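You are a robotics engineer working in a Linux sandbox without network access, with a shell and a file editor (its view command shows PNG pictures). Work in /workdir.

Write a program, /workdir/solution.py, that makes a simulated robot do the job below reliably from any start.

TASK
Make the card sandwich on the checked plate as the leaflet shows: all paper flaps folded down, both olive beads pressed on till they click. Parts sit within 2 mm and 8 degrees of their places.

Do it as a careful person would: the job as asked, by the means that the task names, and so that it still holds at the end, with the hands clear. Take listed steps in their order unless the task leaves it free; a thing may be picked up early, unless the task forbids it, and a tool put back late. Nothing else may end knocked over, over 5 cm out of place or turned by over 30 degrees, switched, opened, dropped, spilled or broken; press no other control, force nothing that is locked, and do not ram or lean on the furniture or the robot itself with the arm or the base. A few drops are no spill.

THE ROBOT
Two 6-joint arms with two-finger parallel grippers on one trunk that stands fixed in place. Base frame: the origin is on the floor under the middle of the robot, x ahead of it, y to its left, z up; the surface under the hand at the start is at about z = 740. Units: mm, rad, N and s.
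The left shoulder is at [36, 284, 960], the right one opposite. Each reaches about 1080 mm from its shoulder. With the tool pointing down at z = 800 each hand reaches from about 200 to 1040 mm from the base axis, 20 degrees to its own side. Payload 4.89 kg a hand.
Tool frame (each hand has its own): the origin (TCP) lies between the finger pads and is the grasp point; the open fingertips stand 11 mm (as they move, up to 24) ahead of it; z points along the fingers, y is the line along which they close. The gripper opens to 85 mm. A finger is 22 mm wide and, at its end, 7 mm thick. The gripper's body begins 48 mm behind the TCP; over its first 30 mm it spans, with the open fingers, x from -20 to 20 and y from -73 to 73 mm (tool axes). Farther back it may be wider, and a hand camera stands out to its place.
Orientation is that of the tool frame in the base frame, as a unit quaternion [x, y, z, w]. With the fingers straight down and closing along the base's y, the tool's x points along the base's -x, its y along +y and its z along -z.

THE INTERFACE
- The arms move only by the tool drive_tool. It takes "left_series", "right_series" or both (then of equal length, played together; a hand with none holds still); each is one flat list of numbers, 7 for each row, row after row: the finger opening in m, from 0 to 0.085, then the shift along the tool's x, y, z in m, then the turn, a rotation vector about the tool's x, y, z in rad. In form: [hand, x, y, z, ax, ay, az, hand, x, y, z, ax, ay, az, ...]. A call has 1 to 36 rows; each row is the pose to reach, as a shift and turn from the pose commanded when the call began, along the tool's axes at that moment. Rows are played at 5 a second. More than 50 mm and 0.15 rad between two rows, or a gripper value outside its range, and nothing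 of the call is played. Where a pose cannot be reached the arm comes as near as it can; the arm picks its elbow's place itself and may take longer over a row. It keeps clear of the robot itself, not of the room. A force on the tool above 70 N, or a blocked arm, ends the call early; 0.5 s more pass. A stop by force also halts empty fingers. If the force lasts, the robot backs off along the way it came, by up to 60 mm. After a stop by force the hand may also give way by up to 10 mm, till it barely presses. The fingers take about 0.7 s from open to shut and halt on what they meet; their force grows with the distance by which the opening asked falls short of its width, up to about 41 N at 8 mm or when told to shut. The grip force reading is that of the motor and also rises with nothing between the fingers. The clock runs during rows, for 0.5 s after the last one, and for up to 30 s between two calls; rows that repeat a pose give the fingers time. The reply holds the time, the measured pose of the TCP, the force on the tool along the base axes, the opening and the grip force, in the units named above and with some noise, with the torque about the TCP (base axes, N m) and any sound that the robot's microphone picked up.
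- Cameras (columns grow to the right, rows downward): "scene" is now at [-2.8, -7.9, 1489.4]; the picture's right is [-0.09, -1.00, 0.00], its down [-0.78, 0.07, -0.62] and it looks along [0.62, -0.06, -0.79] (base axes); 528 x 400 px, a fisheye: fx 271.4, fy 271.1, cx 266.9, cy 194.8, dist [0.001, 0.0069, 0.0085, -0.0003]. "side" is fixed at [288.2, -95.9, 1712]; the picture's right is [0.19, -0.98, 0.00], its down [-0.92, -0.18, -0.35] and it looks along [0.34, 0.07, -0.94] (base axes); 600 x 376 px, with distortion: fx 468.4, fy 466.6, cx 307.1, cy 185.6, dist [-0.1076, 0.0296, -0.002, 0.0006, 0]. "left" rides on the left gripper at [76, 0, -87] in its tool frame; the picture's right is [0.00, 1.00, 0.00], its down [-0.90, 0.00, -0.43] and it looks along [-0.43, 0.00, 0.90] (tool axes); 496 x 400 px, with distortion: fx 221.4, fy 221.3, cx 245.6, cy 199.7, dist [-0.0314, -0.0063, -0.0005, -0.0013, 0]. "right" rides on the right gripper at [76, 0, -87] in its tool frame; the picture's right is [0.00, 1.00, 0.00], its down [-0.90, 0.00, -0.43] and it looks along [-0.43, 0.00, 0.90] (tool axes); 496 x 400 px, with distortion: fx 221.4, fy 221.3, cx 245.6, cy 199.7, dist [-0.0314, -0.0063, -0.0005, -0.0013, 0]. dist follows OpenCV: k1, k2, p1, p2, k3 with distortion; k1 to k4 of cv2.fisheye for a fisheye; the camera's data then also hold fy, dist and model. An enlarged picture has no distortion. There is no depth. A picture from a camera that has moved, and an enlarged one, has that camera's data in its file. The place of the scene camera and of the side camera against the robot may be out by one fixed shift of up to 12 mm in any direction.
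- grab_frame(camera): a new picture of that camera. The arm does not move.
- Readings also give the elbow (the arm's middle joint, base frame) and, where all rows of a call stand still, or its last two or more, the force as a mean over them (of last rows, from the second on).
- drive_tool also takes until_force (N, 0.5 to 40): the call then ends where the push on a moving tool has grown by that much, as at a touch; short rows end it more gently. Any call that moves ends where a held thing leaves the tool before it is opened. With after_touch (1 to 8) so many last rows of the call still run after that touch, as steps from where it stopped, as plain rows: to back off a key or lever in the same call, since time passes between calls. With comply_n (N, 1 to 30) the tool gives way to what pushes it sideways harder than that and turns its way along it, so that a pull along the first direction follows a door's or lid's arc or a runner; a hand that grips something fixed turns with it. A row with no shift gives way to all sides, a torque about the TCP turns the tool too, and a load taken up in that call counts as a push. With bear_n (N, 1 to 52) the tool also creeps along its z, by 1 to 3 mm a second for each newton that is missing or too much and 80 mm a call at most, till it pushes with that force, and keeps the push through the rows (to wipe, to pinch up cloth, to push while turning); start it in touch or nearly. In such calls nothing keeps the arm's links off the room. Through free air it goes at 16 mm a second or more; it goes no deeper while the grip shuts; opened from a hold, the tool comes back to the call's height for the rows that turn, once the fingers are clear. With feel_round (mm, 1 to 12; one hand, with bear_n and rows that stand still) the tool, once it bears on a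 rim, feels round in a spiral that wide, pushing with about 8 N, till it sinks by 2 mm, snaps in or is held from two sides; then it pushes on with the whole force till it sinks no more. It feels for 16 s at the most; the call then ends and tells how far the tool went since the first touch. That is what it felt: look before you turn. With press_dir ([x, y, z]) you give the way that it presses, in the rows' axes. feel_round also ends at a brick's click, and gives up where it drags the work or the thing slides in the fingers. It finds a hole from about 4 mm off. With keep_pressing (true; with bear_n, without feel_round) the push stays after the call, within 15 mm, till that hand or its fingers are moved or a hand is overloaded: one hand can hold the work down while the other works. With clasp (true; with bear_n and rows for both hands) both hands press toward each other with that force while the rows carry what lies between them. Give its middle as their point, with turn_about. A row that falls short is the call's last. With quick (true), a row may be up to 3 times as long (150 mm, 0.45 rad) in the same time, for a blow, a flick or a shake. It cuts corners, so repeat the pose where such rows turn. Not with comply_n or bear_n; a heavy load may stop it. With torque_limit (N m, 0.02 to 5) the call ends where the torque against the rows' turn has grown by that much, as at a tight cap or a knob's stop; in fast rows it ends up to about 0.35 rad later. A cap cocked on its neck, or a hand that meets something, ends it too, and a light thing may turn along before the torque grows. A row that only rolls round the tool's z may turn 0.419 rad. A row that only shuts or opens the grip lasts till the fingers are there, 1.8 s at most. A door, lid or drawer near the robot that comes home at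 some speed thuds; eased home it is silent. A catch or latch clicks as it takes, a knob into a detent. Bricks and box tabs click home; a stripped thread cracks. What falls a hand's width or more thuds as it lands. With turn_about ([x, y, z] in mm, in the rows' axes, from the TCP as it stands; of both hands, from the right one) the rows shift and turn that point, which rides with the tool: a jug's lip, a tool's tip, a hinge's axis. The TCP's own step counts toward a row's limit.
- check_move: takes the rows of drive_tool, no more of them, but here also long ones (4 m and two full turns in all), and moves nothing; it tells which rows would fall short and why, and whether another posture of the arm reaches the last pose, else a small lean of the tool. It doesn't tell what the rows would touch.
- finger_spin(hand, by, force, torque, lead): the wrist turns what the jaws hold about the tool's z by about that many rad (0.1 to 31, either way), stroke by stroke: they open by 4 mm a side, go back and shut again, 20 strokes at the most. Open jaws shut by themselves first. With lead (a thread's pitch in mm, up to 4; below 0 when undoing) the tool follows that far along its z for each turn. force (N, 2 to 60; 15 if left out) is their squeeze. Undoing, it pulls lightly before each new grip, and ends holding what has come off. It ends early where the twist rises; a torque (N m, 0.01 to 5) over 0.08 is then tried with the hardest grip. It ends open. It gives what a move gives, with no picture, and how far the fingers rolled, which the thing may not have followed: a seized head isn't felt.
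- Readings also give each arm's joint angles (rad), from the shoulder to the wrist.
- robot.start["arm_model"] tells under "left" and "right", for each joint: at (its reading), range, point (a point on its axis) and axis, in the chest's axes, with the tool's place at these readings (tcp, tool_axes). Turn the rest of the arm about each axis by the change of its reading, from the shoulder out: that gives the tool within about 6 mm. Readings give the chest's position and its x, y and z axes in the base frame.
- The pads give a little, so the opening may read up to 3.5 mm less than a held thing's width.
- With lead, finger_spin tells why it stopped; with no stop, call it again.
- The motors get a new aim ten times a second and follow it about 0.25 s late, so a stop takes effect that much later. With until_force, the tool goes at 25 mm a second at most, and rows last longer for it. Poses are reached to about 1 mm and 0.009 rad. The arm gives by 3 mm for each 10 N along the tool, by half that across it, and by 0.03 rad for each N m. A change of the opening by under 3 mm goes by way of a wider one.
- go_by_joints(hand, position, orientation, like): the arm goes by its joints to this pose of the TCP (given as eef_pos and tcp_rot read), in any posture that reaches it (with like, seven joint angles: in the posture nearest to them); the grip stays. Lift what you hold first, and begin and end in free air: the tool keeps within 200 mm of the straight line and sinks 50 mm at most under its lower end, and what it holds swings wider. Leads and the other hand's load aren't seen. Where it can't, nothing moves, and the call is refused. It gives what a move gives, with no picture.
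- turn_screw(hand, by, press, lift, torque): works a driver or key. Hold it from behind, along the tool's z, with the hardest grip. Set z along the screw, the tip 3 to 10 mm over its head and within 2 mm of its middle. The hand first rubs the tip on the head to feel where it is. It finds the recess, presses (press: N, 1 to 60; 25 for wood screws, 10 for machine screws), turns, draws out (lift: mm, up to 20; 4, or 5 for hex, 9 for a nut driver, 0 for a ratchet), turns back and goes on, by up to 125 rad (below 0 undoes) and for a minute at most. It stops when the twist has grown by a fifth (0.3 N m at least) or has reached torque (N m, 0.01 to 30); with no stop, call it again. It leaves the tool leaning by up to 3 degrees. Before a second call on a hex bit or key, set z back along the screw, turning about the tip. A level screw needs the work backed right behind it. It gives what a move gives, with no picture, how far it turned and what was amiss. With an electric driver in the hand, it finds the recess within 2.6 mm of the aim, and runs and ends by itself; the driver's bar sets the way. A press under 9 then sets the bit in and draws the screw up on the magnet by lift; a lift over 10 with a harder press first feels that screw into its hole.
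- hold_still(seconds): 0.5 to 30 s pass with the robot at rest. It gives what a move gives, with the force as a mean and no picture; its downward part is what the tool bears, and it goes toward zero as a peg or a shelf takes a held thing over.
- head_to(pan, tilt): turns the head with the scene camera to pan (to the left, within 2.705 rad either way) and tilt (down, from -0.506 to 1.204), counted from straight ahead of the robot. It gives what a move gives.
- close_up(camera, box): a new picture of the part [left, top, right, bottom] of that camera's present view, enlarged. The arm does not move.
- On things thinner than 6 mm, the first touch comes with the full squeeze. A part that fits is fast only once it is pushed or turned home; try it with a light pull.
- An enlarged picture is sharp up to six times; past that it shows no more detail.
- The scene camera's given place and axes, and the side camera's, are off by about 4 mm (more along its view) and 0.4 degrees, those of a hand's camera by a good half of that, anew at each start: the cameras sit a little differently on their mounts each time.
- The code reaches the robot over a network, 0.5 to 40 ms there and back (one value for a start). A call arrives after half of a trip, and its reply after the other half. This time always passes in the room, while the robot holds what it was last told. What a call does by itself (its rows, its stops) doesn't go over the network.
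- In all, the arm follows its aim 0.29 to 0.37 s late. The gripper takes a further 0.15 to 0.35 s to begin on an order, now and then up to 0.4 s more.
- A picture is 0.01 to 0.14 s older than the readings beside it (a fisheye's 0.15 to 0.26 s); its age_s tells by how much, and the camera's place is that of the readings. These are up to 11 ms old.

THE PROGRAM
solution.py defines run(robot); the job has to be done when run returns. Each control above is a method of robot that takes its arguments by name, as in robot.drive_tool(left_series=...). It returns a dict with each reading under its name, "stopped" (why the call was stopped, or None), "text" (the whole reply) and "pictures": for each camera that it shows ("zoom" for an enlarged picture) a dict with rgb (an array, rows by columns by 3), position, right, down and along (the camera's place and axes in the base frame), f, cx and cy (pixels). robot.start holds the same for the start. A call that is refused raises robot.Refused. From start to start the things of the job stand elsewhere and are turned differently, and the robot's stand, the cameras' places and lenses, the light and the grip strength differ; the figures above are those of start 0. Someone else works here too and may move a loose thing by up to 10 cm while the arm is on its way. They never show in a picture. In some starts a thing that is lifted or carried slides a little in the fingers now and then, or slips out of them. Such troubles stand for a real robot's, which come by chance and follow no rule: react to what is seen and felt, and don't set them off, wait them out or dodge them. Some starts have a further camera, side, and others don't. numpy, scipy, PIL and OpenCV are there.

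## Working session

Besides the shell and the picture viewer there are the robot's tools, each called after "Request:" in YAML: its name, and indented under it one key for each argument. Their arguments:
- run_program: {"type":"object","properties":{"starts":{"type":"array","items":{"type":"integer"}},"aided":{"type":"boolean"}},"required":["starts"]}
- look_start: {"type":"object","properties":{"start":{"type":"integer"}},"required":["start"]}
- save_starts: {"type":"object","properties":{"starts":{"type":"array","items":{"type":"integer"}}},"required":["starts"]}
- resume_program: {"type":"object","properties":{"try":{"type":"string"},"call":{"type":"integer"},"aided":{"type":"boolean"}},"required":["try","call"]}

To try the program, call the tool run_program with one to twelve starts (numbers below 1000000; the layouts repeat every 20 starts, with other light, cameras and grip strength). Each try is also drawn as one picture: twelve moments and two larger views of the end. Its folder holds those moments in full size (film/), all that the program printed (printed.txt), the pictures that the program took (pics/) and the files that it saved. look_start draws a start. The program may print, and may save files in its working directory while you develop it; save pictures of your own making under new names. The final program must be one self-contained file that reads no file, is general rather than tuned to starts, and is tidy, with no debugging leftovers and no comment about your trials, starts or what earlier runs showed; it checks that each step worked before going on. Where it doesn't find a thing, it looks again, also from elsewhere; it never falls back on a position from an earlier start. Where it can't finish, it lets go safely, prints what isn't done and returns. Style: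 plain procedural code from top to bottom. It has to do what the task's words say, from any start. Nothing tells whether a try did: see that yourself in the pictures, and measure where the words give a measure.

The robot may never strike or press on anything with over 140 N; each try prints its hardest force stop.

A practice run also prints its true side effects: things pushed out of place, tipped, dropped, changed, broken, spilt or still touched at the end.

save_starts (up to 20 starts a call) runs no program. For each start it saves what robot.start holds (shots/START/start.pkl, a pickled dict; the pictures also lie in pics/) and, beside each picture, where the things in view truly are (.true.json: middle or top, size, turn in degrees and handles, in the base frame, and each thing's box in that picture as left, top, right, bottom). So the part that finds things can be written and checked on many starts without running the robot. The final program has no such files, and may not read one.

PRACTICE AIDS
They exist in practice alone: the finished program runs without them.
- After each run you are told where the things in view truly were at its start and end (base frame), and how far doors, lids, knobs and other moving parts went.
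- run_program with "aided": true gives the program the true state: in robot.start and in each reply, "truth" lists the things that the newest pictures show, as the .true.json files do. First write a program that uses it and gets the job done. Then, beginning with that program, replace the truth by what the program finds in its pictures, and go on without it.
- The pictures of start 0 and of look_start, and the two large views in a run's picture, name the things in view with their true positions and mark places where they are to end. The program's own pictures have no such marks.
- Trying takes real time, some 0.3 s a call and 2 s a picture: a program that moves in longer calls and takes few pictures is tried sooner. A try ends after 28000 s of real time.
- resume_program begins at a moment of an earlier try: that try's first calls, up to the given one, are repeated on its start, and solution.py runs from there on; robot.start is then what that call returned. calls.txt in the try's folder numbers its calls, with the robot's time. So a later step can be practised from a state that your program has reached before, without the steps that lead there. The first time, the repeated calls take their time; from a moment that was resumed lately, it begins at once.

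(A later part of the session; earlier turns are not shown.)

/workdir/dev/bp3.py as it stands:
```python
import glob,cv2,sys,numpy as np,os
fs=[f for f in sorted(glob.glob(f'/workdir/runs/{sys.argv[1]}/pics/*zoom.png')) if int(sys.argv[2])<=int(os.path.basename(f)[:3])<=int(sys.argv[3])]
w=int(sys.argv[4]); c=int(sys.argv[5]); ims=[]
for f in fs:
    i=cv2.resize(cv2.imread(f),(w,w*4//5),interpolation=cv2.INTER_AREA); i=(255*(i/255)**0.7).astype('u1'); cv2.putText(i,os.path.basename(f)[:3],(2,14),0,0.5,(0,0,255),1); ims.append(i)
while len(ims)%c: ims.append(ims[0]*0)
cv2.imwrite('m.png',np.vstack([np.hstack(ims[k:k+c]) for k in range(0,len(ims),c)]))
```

View /workdir/dev/m2.png

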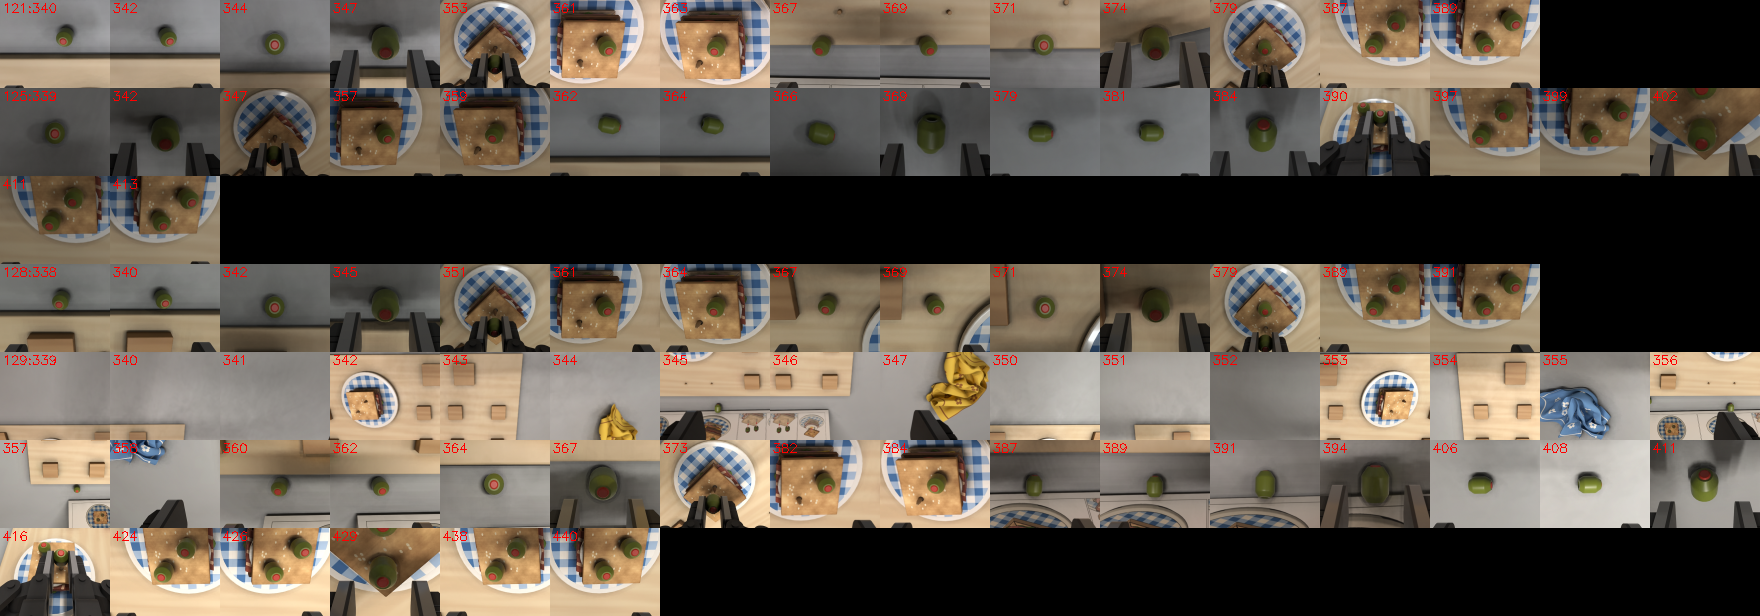

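```bash
cd /workdir/dev; python bp3.py 042_start129 0 45 200 9; cp m.png m2.png; python bp3.py 042_start129 305 347 200 9; python - <<'E'
import cv2,numpy as np
cv2.imwrite('m.png',np.vstack([cv2.imread('m2.png'),cv2.imread('m.png')]))
E
grep -n "def search" -A42 ../solution.py
```

```text
444:def search(spot, measure, name, expected=()):
445-    """Looks closely at the expected and then the likely places. Returns the nearer hand and what it measured."""
446-    for point in itertools.chain(expected, likely_places(spot, name)):
447-        hand = use("left" if point[1] > state["centre"][1] else "right")
448-        found = measure(hand, point, name)
449-        if found:
450-            return hand, *found
451-    raise Unfinished(f"the {name} was not found")
452-
453-
454-def best_apart(places):
455-    """Sorts (cost, point, ...) entries by cost and drops those close to a better one."""
456-    kept = []
457-    for place in sorted(places, key=lambda entry: entry[0]):
458-        if all(np.linalg.norm(place[1] - other[1]) > 20 for other in kept):
459-            kept.append(place)
460-    return kept
461-
462-
463-def clutter(view, points):
464-    """How much the view's colours change across a grid of points."""
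465-    light = np.log(cv2.GaussianBlur(colours(view, points), (0, 0), 1.0) + 25)
466-    return np.linalg.norm(np.concatenate(np.gradient(light, axis=(0, 1)), 2), axis=2)
467-
468-
469-def clear_grip(view, middle, axis, opening, tried):
470-    """The yaw, and the offset along the fingers' width, at which both fingers come down on plain ground."""
471-    local = lattice(0, LEVEL, 32, 0.5)
472-    points, radius = local + middle - UP * 5, np.linalg.norm(local, axis=2)
473-    colour = tint(cv2.GaussianBlur(colours(view, points), (0, 0), 2.0))
474-    strange = np.linalg.norm(colour - np.median(colour[abs(radius - 13) < 1], 0), axis=2)
475-    obstacle = (np.clip(strange - 0.05, 0, 0.1) + np.clip(clutter(view, points) - 0.03, 0, 0.1)) * (radius > 12)
476-
477-    def cost(grip):
478-        yaw, offset = grip
479-        x, y, _ = np.moveaxis(local @ turn(yaw), 2, 0)
480-        fingers = (abs(x - offset) < 13) & (abs(y) > 7) & (abs(y) < opening / 2 + 9)
481-        awkward = 0.002 * abs(yaw) if axis[2] > 0.9 else 0.01 * abs(wrap(yaw - heading(axis), np.pi)) ** 0.5
482-        repeats = sum(abs(wrap(yaw - old_yaw, np.pi)) < 0.3 and offset == old for old_yaw, old in tried)
483-        return obstacle[fingers].mean() + awkward + 0.0004 * abs(offset) + 0.02 * repeats
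484-
485-    yaws = wrap(np.arange(12) * np.pi / 12 + heading(axis), np.pi)
486-    return min(itertools.product(yaws, (0, -5, 5)), key=cost)
```

View /workdir/dev/m.png

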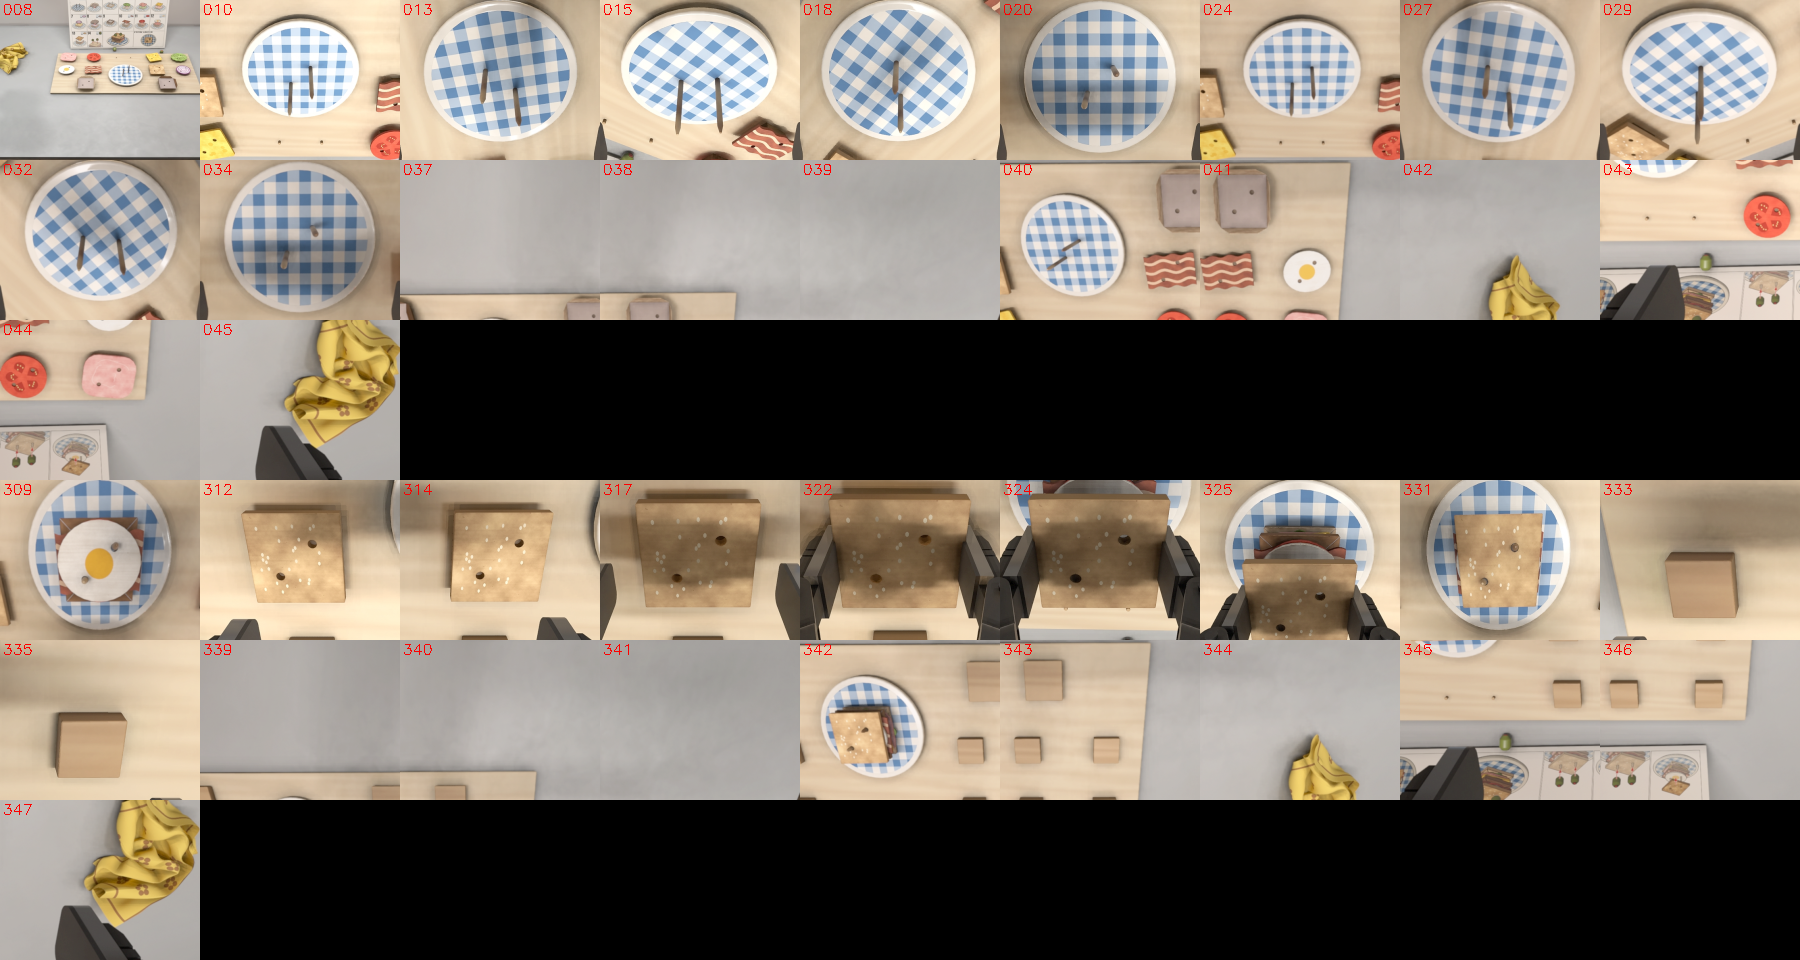

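Request:
run_program:
  starts: [130,131,132,133,134,135,136,137,138,139]

```text
start 130: the program ran to its end; ended at 598 s after 389 calls; force stops 0; side effects: none; picture: runs/043_start130/film.png
truly, at the start (base frame, mm): pale bread tile middle [607.0, 115.0, 767.0], turned -90.0 degrees; punched lettuce card middle [783.0, -265.0, 766.0], turned -86.0 degrees; punched ham card middle [783.0, 195.0, 766.0], turned -96.0 degrees; punched cheese card middle [783.0, -160.0, 766.0], turned -82.0 degrees; punched onion card middle [695.0, -265.0, 766.0], turned -93.0 degrees; dark bread tile middle [607.0, -185.0, 767.0], turned -90.0 degrees; punched bacon card middle [695.0, 90.0, 766.0], turned -86.0 degrees; punched tomato card middle [783.0, 90.0, 766.0], turned -96.0 degrees; punched egg card middle [695.0, 195.0, 766.0], turned -82.0 degrees; seeded bread tile middle [695.0, -160.0, 767.0], turned -90.0 degrees; olive bead middle [636.0, 228.0, 762.0], turned -18.0 degrees; olive bead middle [765.0, -97.0, 762.0], turned -45.0 degrees; pale bread tile near flap middle [574.0, 115.0, 775.0], turned to 60.0 degrees (shut 180.0, open 0.0); pale bread tile left flap middle [607.0, 146.0, 775.0], turned to 70.0 degrees (shut 180.0, open 0.0); pale bread tile right flap middle [607.0, 84.0, 775.0], turned to 67.0 degrees (shut 180.0, open 0.0); pale bread tile far flap middle [639.0, 115.0, 775.0], turned to 64.0 degrees (shut 180.0, open 0.0)
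truly, at the end (base frame, mm): pale bread tile middle [667.0, -36.0, 769.0], turned -91.0 degrees; punched lettuce card middle [667.0, -36.0, 774.0], turned -91.0 degrees; punched ham card middle [667.0, -36.0, 777.0], turned -90.0 degrees; punched cheese card middle [667.0, -36.0, 780.0], turned -90.0 degrees; punched onion card middle [667.0, -37.0, 783.0], turned -90.0 degrees; dark bread tile middle [667.0, -36.0, 788.0], turned -90.0 degrees; punched bacon card middle [667.0, -37.0, 793.0], turned -90.0 degrees; punched tomato card middle [667.0, -37.0, 796.0], turned -90.0 degrees; punched egg card middle [667.0, -37.0, 799.0], turned -90.0 degrees; seeded bread tile middle [667.0, -36.0, 804.0], turned -90.0 degrees; olive bead middle [656.0, -25.0, 819.0], turned 23.0 degrees; olive bead middle [678.0, -47.0, 819.0], turned -90.0 degrees; blue napkin middle [694.0, -507.0, 764.0], its own corners [[749.0, -451.0, 779.0], [685.0, -461.0, 753.0], [642.0, -610.0, 773.0], [772.0, -535.0, 754.0]], 25% lying open; yellow napkin middle [780.0, 441.0, 763.0], its own corners [[733.0, 455.0, 740.0], [703.0, 406.0, 792.0], [880.0, 419.0, 768.0], [821.0, 405.0, 740.0]], 20% lying open
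truly, parts that move: pale bread tile near flap turns from 180 (shut) to 0 (open) degrees: 60 at the start, 60 to 180 on the way, 180 at the end; pale bread tile left flap turns from 180 (shut) to 0 (open) degrees: 70 at the start, 69.9 to 180 on the way, 180 at the end; pale bread tile right flap turns from 180 (shut) to 0 (open) degrees: 67 at the start, 67 to 180 on the way, 180 at the end; pale bread tile far flap turns from 180 (shut) to 0 (open) degrees: 64 at the start, 64 to 180 on the way, 180 at the end; dark bread tile right flap turns from 180 (shut) to 0 (open) degrees: 67 at the start, 66.9 to 180 on the way, 180 at the end; dark bread tile far flap turns from 180 (shut) to 0 (open) degrees: 64 at the start, 64 to 180 on the way, 180 at the end; dark bread tile near flap turns from 180 (shut) to 0 (open) degrees: 60 at the start, 60 to 180 on the way, 180 at the end; dark bread tile left flap turns from 180 (shut) to 0 (open) degrees: 70 at the start, 69.8 to 180 on the way, 180 at the end

start 131: the program ran to its end; ended at 602 s after 427 calls; force stops 0; side effects: none; picture: runs/043_start131/film.png
truly, at the start (base frame, mm): pale bread tile middle [557.0, 115.0, 767.0], turned -90.0 degrees; punched lettuce card middle [733.0, -265.0, 766.0], turned -86.0 degrees; punched ham card middle [733.0, 195.0, 766.0], turned -96.0 degrees; punched cheese card middle [733.0, -160.0, 766.0], turned -82.0 degrees; punched onion card middle [645.0, -265.0, 766.0], turned -93.0 degrees; dark bread tile middle [557.0, -185.0, 767.0], turned -90.0 degrees; punched bacon card middle [645.0, 90.0, 766.0], turned -86.0 degrees; punched tomato card middle [733.0, 90.0, 766.0], turned -96.0 degrees; punched egg card middle [645.0, 195.0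, 766.0], turned -82.0 degrees; seeded bread tile middle [645.0, -160.0, 767.0], turned -90.0 degrees; olive bead middle [729.0, 261.0, 750.0], turned 40.0 degrees; olive bead middle [560.0, 170.0, 762.0], turned -178.0 degrees; pale bread tile left flap middle [557.0, 145.0, 775.0], turned to 70.0 degrees (shut 180.0, open 0.0); pale bread tile near flap middle [524.0, 115.0, 775.0], turned to 60.0 degrees (shut 180.0, open 0.0); dark bread tile right flap middle [557.0, -216.0, 775.0], turned to 67.0 degrees (shut 180.0, open 0.0); pale bread tile far flap middle [589.0, 115.0, 775.0], turned to 64.0 degrees (shut 180.0, open 0.0)
truly, at the end (base frame, mm): pale bread tile middle [614.0, -36.0, 769.0], turned -90.0 degrees; punched lettuce card middle [615.0, -35.0, 774.0], turned -90.0 degrees; punched ham card middle [615.0, -35.0, 777.0], turned -90.0 degrees; punched cheese card middle [615.0, -35.0, 780.0], turned -90.0 degrees; punched onion card middle [614.0, -35.0, 783.0], turned -90.0 degrees; dark bread tile middle [615.0, -36.0, 788.0], turned -90.0 degrees; punched bacon card middle [614.0, -36.0, 793.0], turned -90.0 degrees; punched tomato card middle [733.0, 90.0, 766.0], turned -96.0 degrees; punched egg card middle [645.0, 195.0, 766.0], turned -82.0 degrees; seeded bread tile middle [645.0, -160.0, 767.0], turned -90.0 degrees; olive bead middle [729.0, 261.0, 750.0], turned 40.0 degrees; olive bead middle [560.0, 170.0, 762.0], turned -178.0 degrees; blue napkin middle [644.0, -508.0, 764.0], its own corners [[699.0, -451.0, 779.0], [635.0, -461.0, 753.0], [592.0, -610.0, 773.0], [722.0, -535.0, 754.0]], 25% lying open; yellow napkin middle [731.0, 440.0, 763.0], its own corners [[683.0, 455.0, 740.0], [653.0, 406.0, 792.0], [830.0, 419.0,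 768.0], [771.0, 405.0, 740.0]], 20% lying open
truly, parts that move: pale bread tile left flap turns from 180 (shut) to 0 (open) degrees: 70 at the start, 69.9 to 180 on the way, 180 at the end; pale bread tile near flap turns from 180 (shut) to 0 (open) degrees: 60 at the start, 60 to 180 on the way, 180 at the end; dark bread tile right flap turns from 180 (shut) to 0 (open) degrees: 67 at the start, 66.9 to 180 on the way, 180 at the end; pale bread tile far flap turns from 180 (shut) to 0 (open) degrees: 64 at the start, 64 to 180 on the way, 180 at the end; dark bread tile far flap turns from 180 (shut) to 0 (open) degrees: 64 at the start, 64 to 180 on the way, 180 at the end; dark bread tile near flap turns from 180 (shut) to 0 (open) degrees: 60 at the start, 60 to 180 on the way, 180 at the end; dark bread tile left flap turns from 180 (shut) to 0 (open) degrees: 70 at the start, 69.8 to 180 on the way, 180 at the end; pale bread tile right flap turns from 180 (shut) to 0 (open) degrees: 67 at the start, 67 to 180 on the way, 180 at the end
Stopped: the tomato was not found. Not done: tomato, egg, seeded bread, left bead, right bead.

start 132: the program ran to its end; ended at 621 s after 457 calls; force stops 1, the hardest at 70 N; side effects: none; picture: runs/043_start132/film.png
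truly, at the start (base frame, mm): pale bread tile middle [607.0, 15.0, 767.0], turned -90.0 degrees; punched lettuce card middle [783.0, -365.0, 766.0], turned -86.0 degrees; punched ham card middle [783.0, 95.0, 766.0], turned -96.0 degrees; punched cheese card middle [783.0, -260.0, 766.0], turned -82.0 degrees; punched onion card middle [695.0, -365.0, 766.0], turned -93.0 degrees; dark bread tile middle [607.0, -285.0, 767.0], turned -90.0 degrees; punched bacon card middle [695.0, -10.0, 766.0], turned -86.0 degrees; punched tomato card middle [783.0, -10.0, 766.0], turned -96.0 degrees; punched egg card middle [695.0, 95.0, 766.0], turned -82.0 degrees; seeded bread tile middle [695.0, -260.0, 767.0], turned -90.0 degrees; olive bead middle [779.0, -176.0, 762.0], turned -127.0 degrees; olive bead middle [861.0, 99.0, 750.0], turned -44.0 degrees; dark bread tile right flap middle [607.0, -316.0, 775.0], turned to 67.0 degrees (shut 180.0, open 0.0); dark bread tile far flap middle [639.0, -285.0, 775.0], turned to 64.0 degrees (shut 180.0, open 0.0); dark bread tile near flap middle [574.0, -285.0, 775.0], turned to 60.0 degrees (shut 180.0, open 0.0); dark bread tile left flap middle [607.0, -255.0, 775.0], turned to 70.0 degrees (shut 180.0, open 0.0)
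truly, at the end (base frame, mm): pale bread tile middle [665.0, -134.0, 769.0], turned -90.0 degrees; punched lettuce card middle [666.0, -134.0, 774.0], turned -90.0 degrees; punched ham card middle [666.0, -134.0, 777.0], turned -90.0 degrees; punched cheese card middle [666.0, -135.0, 780.0], turned -90.0 degrees; punched onion card middle [666.0, -135.0, 783.0], turned -90.0 degrees; dark bread tile middle [666.0, -135.0, 788.0], turned -90.0 degrees; punched bacon card middle [666.0, -135.0, 793.0], turned -89.0 degrees; punched tomato card middle [666.0, -135.0, 796.0], turned -90.0 degrees; punched egg card middle [666.0, -135.0, 799.0], turned -90.0 degrees; seeded bread tile middle [665.0, -135.0, 804.0], turned -90.0 degrees; olive bead middle [655.0, -124.0, 819.0], turned 157.0 degrees; olive bead middle [920.0, 57.0, 750.0], turned -44.0 degrees; yellow napkin middle [781.0, 340.0, 763.0], its own corners [[733.0, 355.0, 740.0], [703.0, 306.0, 792.0], [880.0, 319.0, 768.0], [821.0, 305.0, 740.0]], 20% lying open; dark bread tile far flap middle [691.0, -135.0, 791.0], turned to 180.0 degrees (shut 180.0, open 0.0); dark bread tile left flap middle [666.0, -111.0, 791.0], turned to 180.0 degrees (shut 180.0, open 0.0); pale bread tile far flap middle [691.0, -134.0, 772.0], turned to 180.0 degrees (shut 180.0, open 0.0)
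truly, parts that move: dark bread tile right flap turns from 180 (shut) to 0 (open) degrees: 67 at the start, 66.9 to 180 on the way, 180 at the end; dark bread tile far flap turns from 180 (shut) to 0 (open) degrees: 64 at the start, 64 to 180 on the way, 180 at the end; dark bread tile near flap turns from 180 (shut) to 0 (open) degrees: 60 at the start, 60 to 180 on the way, 180 at the end; dark bread tile left flap turns from 180 (shut) to 0 (open) degrees: 70 at the start, 69.8 to 180 on the way, 180 at the end; pale bread tile right flap turns from 180 (shut) to 0 (open) degrees: 67 at the start, 67 to 180 on the way, 180 at the end; pale bread tile near flap turns from 180 (shut) to 0 (open) degrees: 60 at the start, 60 to 180 on the way, 180 at the end; pale bread tile far flap turns from 180 (shut) to 0 (open) degrees: 64 at the start, 64 to 180 on the way, 180 at the end; pale bread tile left flap turns from 180 (shut) to 0 (open) degrees: 70 at the start, 69.9 to 180 on the way, 180 at the end
Stopped: no bead could be pressed onto the right pin. Not done: right bead.

start 133: the program ran to its end; ended at 542 s after 343 calls; force stops 0; side effects: none; picture: runs/043_start133/film.png
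truly, at the start (base frame, mm): pale bread tile middle [557.0, 115.0, 767.0], turned -90.0 degrees; punched lettuce card middle [733.0, -265.0, 766.0], turned -86.0 degrees; punched ham card middle [733.0, 195.0, 766.0], turned -96.0 degrees; punched cheese card middle [733.0, -160.0, 766.0], turned -82.0 degrees; punched onion card middle [645.0, -265.0, 766.0], turned -93.0 degrees; dark bread tile middle [557.0, -185.0, 767.0], turned -90.0 degrees; punched bacon card middle [645.0, 90.0, 766.0], turned -86.0 degrees; punched tomato card middle [733.0, 90.0, 766.0], turned -96.0 degrees; punched egg card middle [645.0, 195.0, 766.0], turned -82.0 degrees; seeded bread tile middle [645.0, -160.0, 767.0], turned -90.0 degrees; olive bead middle [470.0, -197.0, 750.0], turned 100.0 degrees; olive bead middle [491.0, -128.0, 750.0], turned 138.0 degrees; dark bread tile right flap middle [557.0, -216.0, 775.0], turned to 67.0 degrees (shut 180.0, open 0.0); pale bread tile left flap middle [557.0, 145.0, 775.0], turned to 70.0 degrees (shut 180.0, open 0.0); dark bread tile far flap middle [589.0, -185.0, 775.0], turned to 64.0 degrees (shut 180.0, open 0.0); pale bread tile far flap middle [589.0, 115.0, 775.0], turned to 64.0 degrees (shut 180.0, open 0.0)
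truly, at the end (base frame, mm): pale bread tile middle [615.0, -34.0, 769.0], turned -90.0 degrees; punched lettuce card middle [616.0, -35.0, 774.0], turned -90.0 degrees; punched ham card middle [615.0, -35.0, 777.0], turned -90.0 degrees; punched cheese card middle [616.0, -35.0, 780.0], turned -90.0 degrees; punched onion card middle [616.0, -35.0, 783.0], turned -90.0 degrees; dark bread tile middle [616.0, -35.0, 788.0], turned -90.0 degrees; punched bacon card middle [615.0, -35.0, 793.0], turned -90.0 degrees; punched tomato card middle [616.0, -34.0, 796.0], turned -89.0 degrees; punched egg card middle [616.0, -35.0, 799.0], turned -89.0 degrees; seeded bread tile middle [615.0, -35.0, 804.0], turned -89.0 degrees; olive bead middle [604.0, -24.0, 819.0], turned 39.0 degrees; olive bead middle [626.0, -46.0, 819.0], turned 93.0 degrees; blue napkin middle [644.0, -508.0, 764.0], its own corners [[699.0, -451.0, 779.0], [635.0, -461.0, 753.0], [592.0, -610.0, 773.0], [722.0, -535.0, 754.0]], 25% lying open; yellow napkin middle [731.0, 440.0, 763.0], its own corners [[683.0, 455.0, 740.0], [653.0, 406.0, 792.0], [830.0, 419.0, 768.0], [771.0, 405.0, 740.0]], 20% lying open; dark bread tile right flap middle [616.0, -59.0, 791.0], turned to 180.0 degrees (shut 180.0, open 0.0)
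truly, parts that move: dark bread tile right flap turns from 180 (shut) to 0 (open) degrees: 67 at the start, 66.9 to 180 on the way, 180 at the end; pale bread tile left flap turns from 180 (shut) to 0 (open) degrees: 70 at the start, 69.9 to 180 on the way, 180 at the end; dark bread tile far flap turns from 180 (shut) to 0 (open) degrees: 64 at the start, 64 to 180 on the way, 180 at the end; pale bread tile far flap turns from 180 (shut) to 0 (open) degrees: 64 at the start, 64 to 180 on the way, 180 at the end; dark bread tile near flap turns from 180 (shut) to 0 (open) degrees: 60 at the start, 60 to 180 on the way, 180 at the end; dark bread tile left flap turns from 180 (shut) to 0 (open) degrees: 70 at the start, 69.8 to 180 on the way, 180 at the end; pale bread tile right flap turns from 180 (shut) to 0 (open) degrees: 67 at the start, 67 to 180 on the way, 180 at the end; pale bread tile near flap turns from 180 (shut) to 0 (open) degrees: 60 at the start, 60 to 180 on the way, 180 at the end

start 134: the program ran to its end; ended at 538 s after 345 calls; force stops 0; side effects: none; picture: runs/043_start134/film.png
truly, at the start (base frame, mm): pale bread tile middle [557.0, 115.0, 767.0], turned -90.0 degrees; punched lettuce card middle [733.0, -265.0, 766.0], turned -86.0 degrees; punched ham card middle [733.0, 195.0, 766.0], turned -96.0 degrees; punched cheese card middle [733.0, -160.0, 766.0], turned -82.0 degrees; punched onion card middle [645.0, -265.0, 766.0], turned -93.0 degrees; dark bread tile middle [557.0, -185.0, 767.0], turned -90.0 degrees; punched bacon card middle [645.0, 90.0, 766.0], turned -86.0 degrees; punched tomato card middle [733.0, 90.0, 766.0], turned -96.0 degrees; punched egg card middle [645.0, 195.0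, 766.0], turned -82.0 degrees; seeded bread tile middle [645.0, -160.0, 767.0], turned -90.0 degrees; olive bead middle [524.0, -77.0, 762.0], turned 53.0 degrees; olive bead middle [544.0, -133.0, 762.0], turned 145.0 degrees; dark bread tile far flap middle [589.0, -185.0, 775.0], turned to 64.0 degrees (shut 180.0, open 0.0); dark bread tile right flap middle [557.0, -216.0, 775.0], turned to 67.0 degrees (shut 180.0, open 0.0); dark bread tile left flap middle [557.0, -155.0, 775.0], turned to 70.0 degrees (shut 180.0, open 0.0); dark bread tile near flap middle [524.0, -185.0, 775.0], turned to 60.0 degrees (shut 180.0, open 0.0)
truly, at the end (base frame, mm): pale bread tile middle [614.0, -35.0, 769.0], turned -90.0 degrees; punched lettuce card middle [614.0, -35.0, 774.0], turned -89.0 degrees; punched ham card middle [614.0, -35.0, 777.0], turned -91.0 degrees; punched cheese card middle [614.0, -35.0, 780.0], turned -91.0 degrees; punched onion card middle [614.0, -35.0, 783.0], turned -91.0 degrees; dark bread tile middle [614.0, -35.0, 788.0], turned -90.0 degrees; punched bacon card middle [614.0, -35.0, 793.0], turned -90.0 degrees; punched tomato card middle [615.0, -35.0, 796.0], turned -90.0 degrees; punched egg card middle [614.0, -35.0, 799.0], turned -89.0 degrees; seeded bread tile middle [614.0, -35.0, 804.0], turned -89.0 degrees; olive bead middle [603.0, -24.0, 819.0], turned 8.0 degrees; olive bead middle [625.0, -46.0, 819.0], turned 102.0 degrees; blue napkin middle [644.0, -508.0, 764.0], its own corners [[699.0, -451.0, 779.0], [635.0, -461.0, 753.0], [592.0, -610.0, 773.0], [722.0, -535.0, 754.0]], 25% lying open; yellow napkin middle [731.0, 440.0, 763.0], its own corners [[683.0, 455.0, 740.0], [653.0, 406.0, 792.0], [830.0, 419.0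, 768.0], [771.0, 405.0, 740.0]], 20% lying open; dark bread tile right flap middle [614.0, -58.0, 791.0], turned to 180.0 degrees (shut 180.0, open 0.0)
truly, parts that move: dark bread tile far flap turns from 180 (shut) to 0 (open) degrees: 64 at the start, 64 to 180 on the way, 180 at the end; dark bread tile right flap turns from 180 (shut) to 0 (open) degrees: 67 at the start, 66.9 to 180 on the way, 180 at the end; dark bread tile left flap turns from 180 (shut) to 0 (open) degrees: 70 at the start, 69.8 to 180 on the way, 180 at the end; dark bread tile near flap turns from 180 (shut) to 0 (open) degrees: 60 at the start, 60 to 180 on the way, 180 at the end; pale bread tile right flap turns from 180 (shut) to 0 (open) degrees: 67 at the start, 67 to 180 on the way, 180 at the end; pale bread tile near flap turns from 180 (shut) to 0 (open) degrees: 60 at the start, 60 to 180 on the way, 180 at the end; pale bread tile far flap turns from 180 (shut) to 0 (open) degrees: 64 at the start, 64 to 180 on the way, 180 at the end; pale bread tile left flap turns from 180 (shut) to 0 (open) degrees: 70 at the start, 69.9 to 180 on the way, 180 at the end

start 135: the program ran to its end; ended at 550 s after 344 calls; force stops 0; side effects: none; picture: runs/043_start135/film.png
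truly, at the start (base frame, mm): pale bread tile middle [557.0, 115.0, 767.0], turned -90.0 degrees; punched lettuce card middle [733.0, -265.0, 766.0], turned -86.0 degrees; punched ham card middle [733.0, 195.0, 766.0], turned -96.0 degrees; punched cheese card middle [733.0, -160.0, 766.0], turned -82.0 degrees; punched onion card middle [645.0, -265.0, 766.0], turned -93.0 degrees; dark bread tile middle [557.0, -185.0, 767.0], turned -90.0 degrees; punched bacon card middle [645.0, 90.0, 766.0], turned -86.0 degrees; punched tomato card middle [733.0, 90.0, 766.0], turned -96.0 degrees; punched egg card middle [645.0, 195.0, 766.0], turned -82.0 degrees; seeded bread tile middle [645.0, -160.0, 767.0], turned -90.0 degrees; olive bead middle [791.0, 90.0, 750.0], turned 142.0 degrees; olive bead middle [462.0, -89.0, 750.0], turned -161.0 degrees; dark bread tile right flap middle [557.0, -216.0, 775.0], turned to 67.0 degrees (shut 180.0, open 0.0); dark bread tile far flap middle [589.0, -185.0, 775.0], turned to 64.0 degrees (shut 180.0, open 0.0); pale bread tile far flap middle [589.0, 115.0, 775.0], turned to 64.0 degrees (shut 180.0, open 0.0); pale bread tile left flap middle [557.0, 145.0, 775.0], turned to 70.0 degrees (shut 180.0, open 0.0)
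truly, at the end (base frame, mm): pale bread tile middle [615.0, -35.0, 769.0], turned -90.0 degrees; punched lettuce card middle [616.0, -35.0, 774.0], turned -90.0 degrees; punched ham card middle [615.0, -35.0, 777.0], turned -91.0 degrees; punched cheese card middle [615.0, -35.0, 780.0], turned -91.0 degrees; punched onion card middle [615.0, -35.0, 783.0], turned -91.0 degrees; dark bread tile middle [616.0, -35.0, 788.0], turned -90.0 degrees; punched bacon card middle [616.0, -35.0, 793.0], turned -90.0 degrees; punched tomato card middle [615.0, -35.0, 796.0], turned -90.0 degrees; punched egg card middle [615.0, -35.0, 799.0], turned -90.0 degrees; seeded bread tile middle [616.0, -35.0, 804.0], turned -91.0 degrees; olive bead middle [626.0, -46.0, 819.0], turned 99.0 degrees; olive bead middle [605.0, -24.0, 819.0], turned 156.0 degrees; blue napkin middle [644.0, -508.0, 764.0], its own corners [[699.0, -451.0, 779.0], [635.0, -461.0, 753.0], [592.0, -610.0, 773.0], [722.0, -535.0, 754.0]], 25% lying open; yellow napkin middle [731.0, 440.0, 763.0], its own corners [[683.0, 455.0, 740.0], [653.0, 406.0, 792.0], [830.0, 419.0, 768.0], [771.0, 405.0, 740.0]], 20% lying open; dark bread tile right flap middle [616.0, -59.0, 791.0], turned to 180.0 degrees (shut 180.0, open 0.0)
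truly, parts that move: dark bread tile right flap turns from 180 (shut) to 0 (open) degrees: 67 at the start, 66.9 to 180 on the way, 180 at the end; dark bread tile far flap turns from 180 (shut) to 0 (open) degrees: 64 at the start, 64 to 180 on the way, 180 at the end; pale bread tile far flap turns from 180 (shut) to 0 (open) degrees: 64 at the start, 64 to 180 on the way, 180 at the end; pale bread tile left flap turns from 180 (shut) to 0 (open) degrees: 70 at the start, 69.9 to 180 on the way, 180 at the end; dark bread tile left flap turns from 180 (shut) to 0 (open) degrees: 70 at the start, 69.8 to 180 on the way, 180 at the end; dark bread tile near flap turns from 180 (shut) to 0 (open) degrees: 60 at the start, 60 to 180 on the way, 180 at the end; pale bread tile right flap turns from 180 (shut) to 0 (open) degrees: 67 at the start, 67 to 180 on the way, 180 at the end; pale bread tile near flap turns from 180 (shut) to 0 (open) degrees: 60 at the start, 60 to 180 on the way, 180 at the end

start 136: the program ran to its end; ended at 607 s after 368 calls; force stops 0; side effects: none; picture: runs/043_start136/film.png
truly, at the start (base frame, mm): pale bread tile middle [657.0, 115.0, 767.0], turned -90.0 degrees; punched lettuce card middle [833.0, -265.0, 766.0], turned -86.0 degrees; punched ham card middle [833.0, 195.0, 766.0], turned -96.0 degrees; punched cheese card middle [833.0, -160.0, 766.0], turned -82.0 degrees; punched onion card middle [745.0, -265.0, 766.0], turned -93.0 degrees; dark bread tile middle [657.0, -185.0, 767.0], turned -90.0 degrees; punched bacon card middle [745.0, 90.0, 766.0], turned -86.0 degrees; punched tomato card middle [833.0, 90.0, 766.0], turned -96.0 degrees; punched egg card middle [745.0, 195.0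, 766.0], turned -82.0 degrees; seeded bread tile middle [745.0, -160.0, 767.0], turned -90.0 degrees; olive bead middle [643.0, 227.0, 762.0], turned -179.0 degrees; olive bead middle [649.0, -333.0, 748.0], turned -163.0 degrees; dark bread tile right flap middle [657.0, -215.0, 775.0], turned to 67.0 degrees (shut 180.0, open 0.0); dark bread tile far flap middle [690.0, -185.0, 775.0], turned to 64.0 degrees (shut 180.0, open 0.0); pale bread tile left flap middle [657.0, 146.0, 775.0], turned to 70.0 degrees (shut 180.0, open 0.0); dark bread tile near flap middle [624.0, -185.0, 775.0], turned to 60.0 degrees (shut 180.0, open 0.0)
truly, at the end (base frame, mm): pale bread tile middle [716.0, -36.0, 769.0], turned -91.0 degrees; punched lettuce card middle [716.0, -36.0, 774.0], turned -90.0 degrees; punched ham card middle [716.0, -36.0, 777.0], turned -90.0 degrees; punched cheese card middle [715.0, -36.0, 780.0], turned -91.0 degrees; punched onion card middle [716.0, -36.0, 783.0], turned -91.0 degrees; dark bread tile middle [716.0, -36.0, 788.0], turned -91.0 degrees; punched bacon card middle [716.0, -36.0, 793.0], turned -92.0 degrees; punched tomato card middle [715.0, -36.0, 796.0], turned -90.0 degrees; punched egg card middle [715.0, -37.0, 799.0], turned -91.0 degrees; seeded bread tile middle [716.0, -36.0, 804.0], turned -91.0 degrees; olive bead middle [705.0, -25.0, 819.0], turned -109.0 degrees; olive bead middle [727.0, -47.0, 819.0], turned -66.0 degrees; blue napkin middle [744.0, -507.0, 764.0], its own corners [[799.0, -451.0, 779.0], [735.0, -461.0, 753.0], [692.0, -610.0, 773.0], [822.0, -535.0, 754.0]], 25% lying open; yellow napkin middle [830.0, 441.0, 763.0], its own corners [[783.0, 455.0, 740.0], [753.0, 406.0, 792.0], [930.0, 419.0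, 768.0], [871.0, 405.0, 740.0]], 20% lying open
truly, parts that move: dark bread tile right flap turns from 180 (shut) to 0 (open) degrees: 67 at the start, 66.9 to 180 on the way, 180 at the end; dark bread tile far flap turns from 180 (shut) to 0 (open) degrees: 64 at the start, 64 to 180 on the way, 180 at the end; pale bread tile left flap turns from 180 (shut) to 0 (open) degrees: 70 at the start, 69.9 to 180 on the way, 180 at the end; dark bread tile near flap turns from 180 (shut) to 0 (open) degrees: 60 at the start, 60 to 180 on the way, 180 at the end; dark bread tile left flap turns from 180 (shut) to 0 (open) degrees: 70 at the start, 69.8 to 180 on the way, 180 at the end; pale bread tile right flap turns from 180 (shut) to 0 (open) degrees: 67 at the start, 67 to 180 on the way, 180 at the end; pale bread tile near flap turns from 180 (shut) to 0 (open) degrees: 60 at the start, 60 to 180 on the way, 180 at the end; pale bread tile far flap turns from 180 (shut) to 0 (open) degrees: 64 at the start, 64 to 180 on the way, 180 at the end

start 137: the program ran to its end; ended at 526 s after 344 calls; force stops 0; side effects: none; picture: runs/043_start137/film.png
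truly, at the start (base frame, mm): pale bread tile middle [557.0, 115.0, 767.0], turned -90.0 degrees; punched lettuce card middle [733.0, -265.0, 766.0], turned -86.0 degrees; punched ham card middle [733.0, 195.0, 766.0], turned -96.0 degrees; punched cheese card middle [733.0, -160.0, 766.0], turned -82.0 degrees; punched onion card middle [645.0, -265.0, 766.0], turned -93.0 degrees; dark bread tile middle [557.0, -185.0, 767.0], turned -90.0 degrees; punched bacon card middle [645.0, 90.0, 766.0], turned -86.0 degrees; punched tomato card middle [733.0, 90.0, 766.0], turned -96.0 degrees; punched egg card middle [645.0, 195.0, 766.0], turned -82.0 degrees; seeded bread tile middle [645.0, -160.0, 767.0], turned -90.0 degrees; olive bead middle [823.0, 204.0, 750.0], turned -99.0 degrees; olive bead middle [734.0, 12.0, 762.0], turned -136.0 degrees; pale bread tile left flap middle [557.0, 145.0, 775.0], turned to 70.0 degrees (shut 180.0, open 0.0); pale bread tile near flap middle [524.0, 115.0, 775.0], turned to 60.0 degrees (shut 180.0, open 0.0); pale bread tile far flap middle [589.0, 115.0, 775.0], turned to 64.0 degrees (shut 180.0, open 0.0); pale bread tile right flap middle [557.0, 84.0, 775.0], turned to 67.0 degrees (shut 180.0, open 0.0)
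truly, at the end (base frame, mm): pale bread tile middle [614.0, -36.0, 769.0], turned -90.0 degrees; punched lettuce card middle [613.0, -36.0, 774.0], turned -91.0 degrees; punched ham card middle [613.0, -36.0, 777.0], turned -91.0 degrees; punched cheese card middle [613.0, -35.0, 780.0], turned -91.0 degrees; punched onion card middle [613.0, -35.0, 783.0], turned -91.0 degrees; dark bread tile middle [614.0, -36.0, 788.0], turned -90.0 degrees; punched bacon card middle [614.0, -36.0, 793.0], turned -90.0 degrees; punched tomato card middle [614.0, -36.0, 796.0], turned -90.0 degrees; punched egg card middle [614.0, -35.0, 799.0], turned -90.0 degrees; seeded bread tile middle [614.0, -36.0, 804.0], turned -90.0 degrees; olive bead middle [625.0, -47.0, 819.0], turned -146.0 degrees; olive bead middle [602.0, -25.0, 819.0], turned -136.0 degrees; blue napkin middle [644.0, -508.0, 764.0], its own corners [[699.0, -451.0, 779.0], [635.0, -461.0, 753.0], [592.0, -610.0, 773.0], [722.0, -535.0, 754.0]], 25% lying open; yellow napkin middle [731.0, 440.0, 763.0], its own corners [[683.0, 455.0, 740.0], [653.0, 406.0, 792.0], [830.0, 419.0, 768.0], [771.0, 405.0, 740.0]], 20% lying open; dark bread tile right flap middle [614.0, -60.0, 791.0], turned to 180.0 degrees (shut 180.0, open 0.0)
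truly, parts that move: pale bread tile left flap turns from 180 (shut) to 0 (open) degrees: 70 at the start, 69.9 to 180 on the way, 180 at the end; pale bread tile near flap turns from 180 (shut) to 0 (open) degrees: 60 at the start, 60 to 180 on the way, 180 at the end; pale bread tile far flap turns from 180 (shut) to 0 (open) degrees: 64 at the start, 64 to 180 on the way, 180 at the end; pale bread tile right flap turns from 180 (shut) to 0 (open) degrees: 67 at the start, 67 to 180 on the way, 180 at the end; dark bread tile right flap turns from 180 (shut) to 0 (open) degrees: 67 at the start, 66.9 to 180 on the way, 180 at the end; dark bread tile near flap turns from 180 (shut) to 0 (open) degrees: 60 at the start, 60 to 180 on the way, 180 at the end; dark bread tile far flap turns from 180 (shut) to 0 (open) degrees: 64 at the start, 64 to 180 on the way, 180 at the end; dark bread tile left flap turns from 180 (shut) to 0 (open) degrees: 70 at the start, 69.8 to 180 on the way, 180 at the end

start 138: the program ran to its end; ended at 539 s after 344 calls; force stops 0; side effects: none; picture: runs/043_start138/film.png
truly, at the start (base frame, mm): pale bread tile middle [557.0, 115.0, 767.0], turned -90.0 degrees; punched lettuce card middle [733.0, -265.0, 766.0], turned -86.0 degrees; punched ham card middle [733.0, 195.0, 766.0], turned -96.0 degrees; punched cheese card middle [733.0, -160.0, 766.0], turned -82.0 degrees; punched onion card middle [645.0, -265.0, 766.0], turned -93.0 degrees; dark bread tile middle [557.0, -185.0, 767.0], turned -90.0 degrees; punched bacon card middle [645.0, 90.0, 766.0], turned -86.0 degrees; punched tomato card middle [733.0, 90.0, 766.0], turned -96.0 degrees; punched egg card middle [645.0, 195.0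, 766.0], turned -82.0 degrees; seeded bread tile middle [645.0, -160.0, 767.0], turned -90.0 degrees; olive bead middle [822.0, 200.0, 750.0], turned -17.0 degrees; olive bead middle [488.0, -186.0, 750.0], turned -81.0 degrees; pale bread tile left flap middle [557.0, 145.0, 775.0], turned to 70.0 degrees (shut 180.0, open 0.0); pale bread tile far flap middle [589.0, 115.0, 775.0], turned to 64.0 degrees (shut 180.0, open 0.0); pale bread tile near flap middle [524.0, 115.0, 775.0], turned to 60.0 degrees (shut 180.0, open 0.0); pale bread tile right flap middle [557.0, 84.0, 775.0], turned to 67.0 degrees (shut 180.0, open 0.0)
truly, at the end (base frame, mm): pale bread tile middle [615.0, -34.0, 769.0], turned -90.0 degrees; punched lettuce card middle [615.0, -35.0, 774.0], turned -90.0 degrees; punched ham card middle [615.0, -34.0, 777.0], turned -90.0 degrees; punched cheese card middle [615.0, -34.0, 780.0], turned -90.0 degrees; punched onion card middle [616.0, -35.0, 783.0], turned -90.0 degrees; dark bread tile middle [616.0, -34.0, 788.0], turned -90.0 degrees; punched bacon card middle [615.0, -34.0, 793.0], turned -90.0 degrees; punched tomato card middle [615.0, -34.0, 796.0], turned -90.0 degrees; punched egg card middle [615.0, -35.0, 799.0], turned -90.0 degrees; seeded bread tile middle [615.0, -34.0, 804.0], turned -90.0 degrees; olive bead middle [626.0, -45.0, 819.0], turned -62.0 degrees; olive bead middle [604.0, -24.0, 819.0], turned -125.0 degrees; blue napkin middle [644.0, -508.0, 764.0], its own corners [[699.0, -451.0, 779.0], [635.0, -461.0, 753.0], [592.0, -610.0, 773.0], [722.0, -535.0, 754.0]], 25% lying open; yellow napkin middle [731.0, 440.0, 763.0], its own corners [[683.0, 455.0, 740.0], [653.0, 406.0, 792.0], [830.0, 419.0,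 768.0], [771.0, 405.0, 740.0]], 20% lying open
truly, parts that move: pale bread tile left flap turns from 180 (shut) to 0 (open) degrees: 70 at the start, 69.9 to 180 on the way, 180 at the end; pale bread tile far flap turns from 180 (shut) to 0 (open) degrees: 64 at the start, 64 to 180 on the way, 180 at the end; pale bread tile near flap turns from 180 (shut) to 0 (open) degrees: 60 at the start, 60 to 180 on the way, 180 at the end; pale bread tile right flap turns from 180 (shut) to 0 (open) degrees: 67 at the start, 67 to 180 on the way, 180 at the end; dark bread tile right flap turns from 180 (shut) to 0 (open) degrees: 67 at the start, 66.9 to 180 on the way, 180 at the end; dark bread tile near flap turns from 180 (shut) to 0 (open) degrees: 60 at the start, 60 to 180 on the way, 180 at the end; dark bread tile far flap turns from 180 (shut) to 0 (open) degrees: 64 at the start, 64 to 180 on the way, 180 at the end; dark bread tile left flap turns from 180 (shut) to 0 (open) degrees: 70 at the start, 69.8 to 180 on the way, 180 at the end

start 139: the program ran to its end; ended at 605 s after 384 calls; force stops 0; side effects: none; picture: runs/043_start139/film.png
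truly, at the start (base frame, mm): pale bread tile middle [557.0, 165.0, 767.0], turned -90.0 degrees; punched lettuce card middle [733.0, -215.0, 766.0], turned -86.0 degrees; punched ham card middle [733.0, 245.0, 766.0], turned -96.0 degrees; punched cheese card middle [733.0, -110.0, 766.0], turned -82.0 degrees; punched onion card middle [645.0, -215.0, 766.0], turned -93.0 degrees; dark bread tile middle [557.0, -135.0, 767.0], turned -90.0 degrees; punched bacon card middle [645.0, 140.0, 766.0], turned -86.0 degrees; punched tomato card middle [733.0, 140.0, 766.0], turned -96.0 degrees; punched egg card middle [645.0, 245.0, 766.0], turned -82.0 degrees; seeded bread tile middle [645.0, -110.0, 767.0], turned -90.0 degrees; olive bead middle [461.0, 73.0, 748.0], turned 63.0 degrees; olive bead middle [768.0, -305.0, 750.0], turned -103.0 degrees; pale bread tile left flap middle [557.0, 195.0, 775.0], turned to 70.0 degrees (shut 180.0, open 0.0); pale bread tile far flap middle [589.0, 165.0, 775.0], turned to 64.0 degrees (shut 180.0, open 0.0); pale bread tile near flap middle [524.0, 165.0, 775.0], turned to 60.0 degrees (shut 180.0, open 0.0); pale bread tile right flap middle [557.0, 134.0, 775.0], turned to 67.0 degrees (shut 180.0, open 0.0)
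truly, at the end (base frame, mm): pale bread tile middle [614.0, 16.0, 769.0], turned -89.0 degrees; punched lettuce card middle [614.0, 16.0, 774.0], turned -89.0 degrees; punched ham card middle [614.0, 16.0, 777.0], turned -89.0 degrees; punched cheese card middle [614.0, 16.0, 780.0], turned -89.0 degrees; punched onion card middle [614.0, 16.0, 783.0], turned -89.0 degrees; dark bread tile middle [613.0, 15.0, 788.0], turned -89.0 degrees; punched bacon card middle [614.0, 16.0, 793.0], turned -90.0 degrees; punched tomato card middle [613.0, 15.0, 796.0], turned -90.0 degrees; punched egg card middle [613.0, 15.0, 799.0], turned -90.0 degrees; seeded bread tile middle [614.0, 16.0, 804.0], turned -89.0 degrees; olive bead middle [602.0, 26.0, 819.0], turned 66.0 degrees; olive bead middle [625.0, 4.0, 819.0], turned -84.0 degrees; blue napkin middle [644.0, -458.0, 764.0], its own corners [[699.0, -401.0, 779.0], [635.0, -411.0, 753.0], [592.0, -560.0, 773.0], [722.0, -485.0, 754.0]], 25% lying open; yellow napkin middle [731.0, 490.0, 763.0], its own corners [[683.0, 505.0, 740.0], [653.0, 456.0, 792.0], [830.0, 469.0, 768.0], [771.0, 455.0, 740.0]], 20% lying open
truly, parts that move: pale bread tile left flap turns from 180 (shut) to 0 (open) degrees: 70 at the start, 69.9 to 180 on the way, 180 at the end; pale bread tile far flap turns from 180 (shut) to 0 (open) degrees: 64 at the start, 64 to 180 on the way, 180 at the end; pale bread tile near flap turns from 180 (shut) to 0 (open) degrees: 60 at the start, 60 to 180 on the way, 180 at the end; pale bread tile right flap turns from 180 (shut) to 0 (open) degrees: 67 at the start, 67 to 180 on the way, 180 at the end; dark bread tile right flap turns from 180 (shut) to 0 (open) degrees: 67 at the start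, 66.9 to 180 on the way, 180 at the end; dark bread tile far flap turns from 180 (shut) to 0 (open) degrees: 64 at the start, 64 to 180 on the way, 180 at the end; dark bread tile near flap turns from 180 (shut) to 0 (open) degrees: 60 at the start, 60 to 180 on the way, 180 at the end; dark bread tile left flap turns from 180 (shut) to 0 (open) degrees: 70 at the start, 69.8 to 180 on the way, 180 at the end
```

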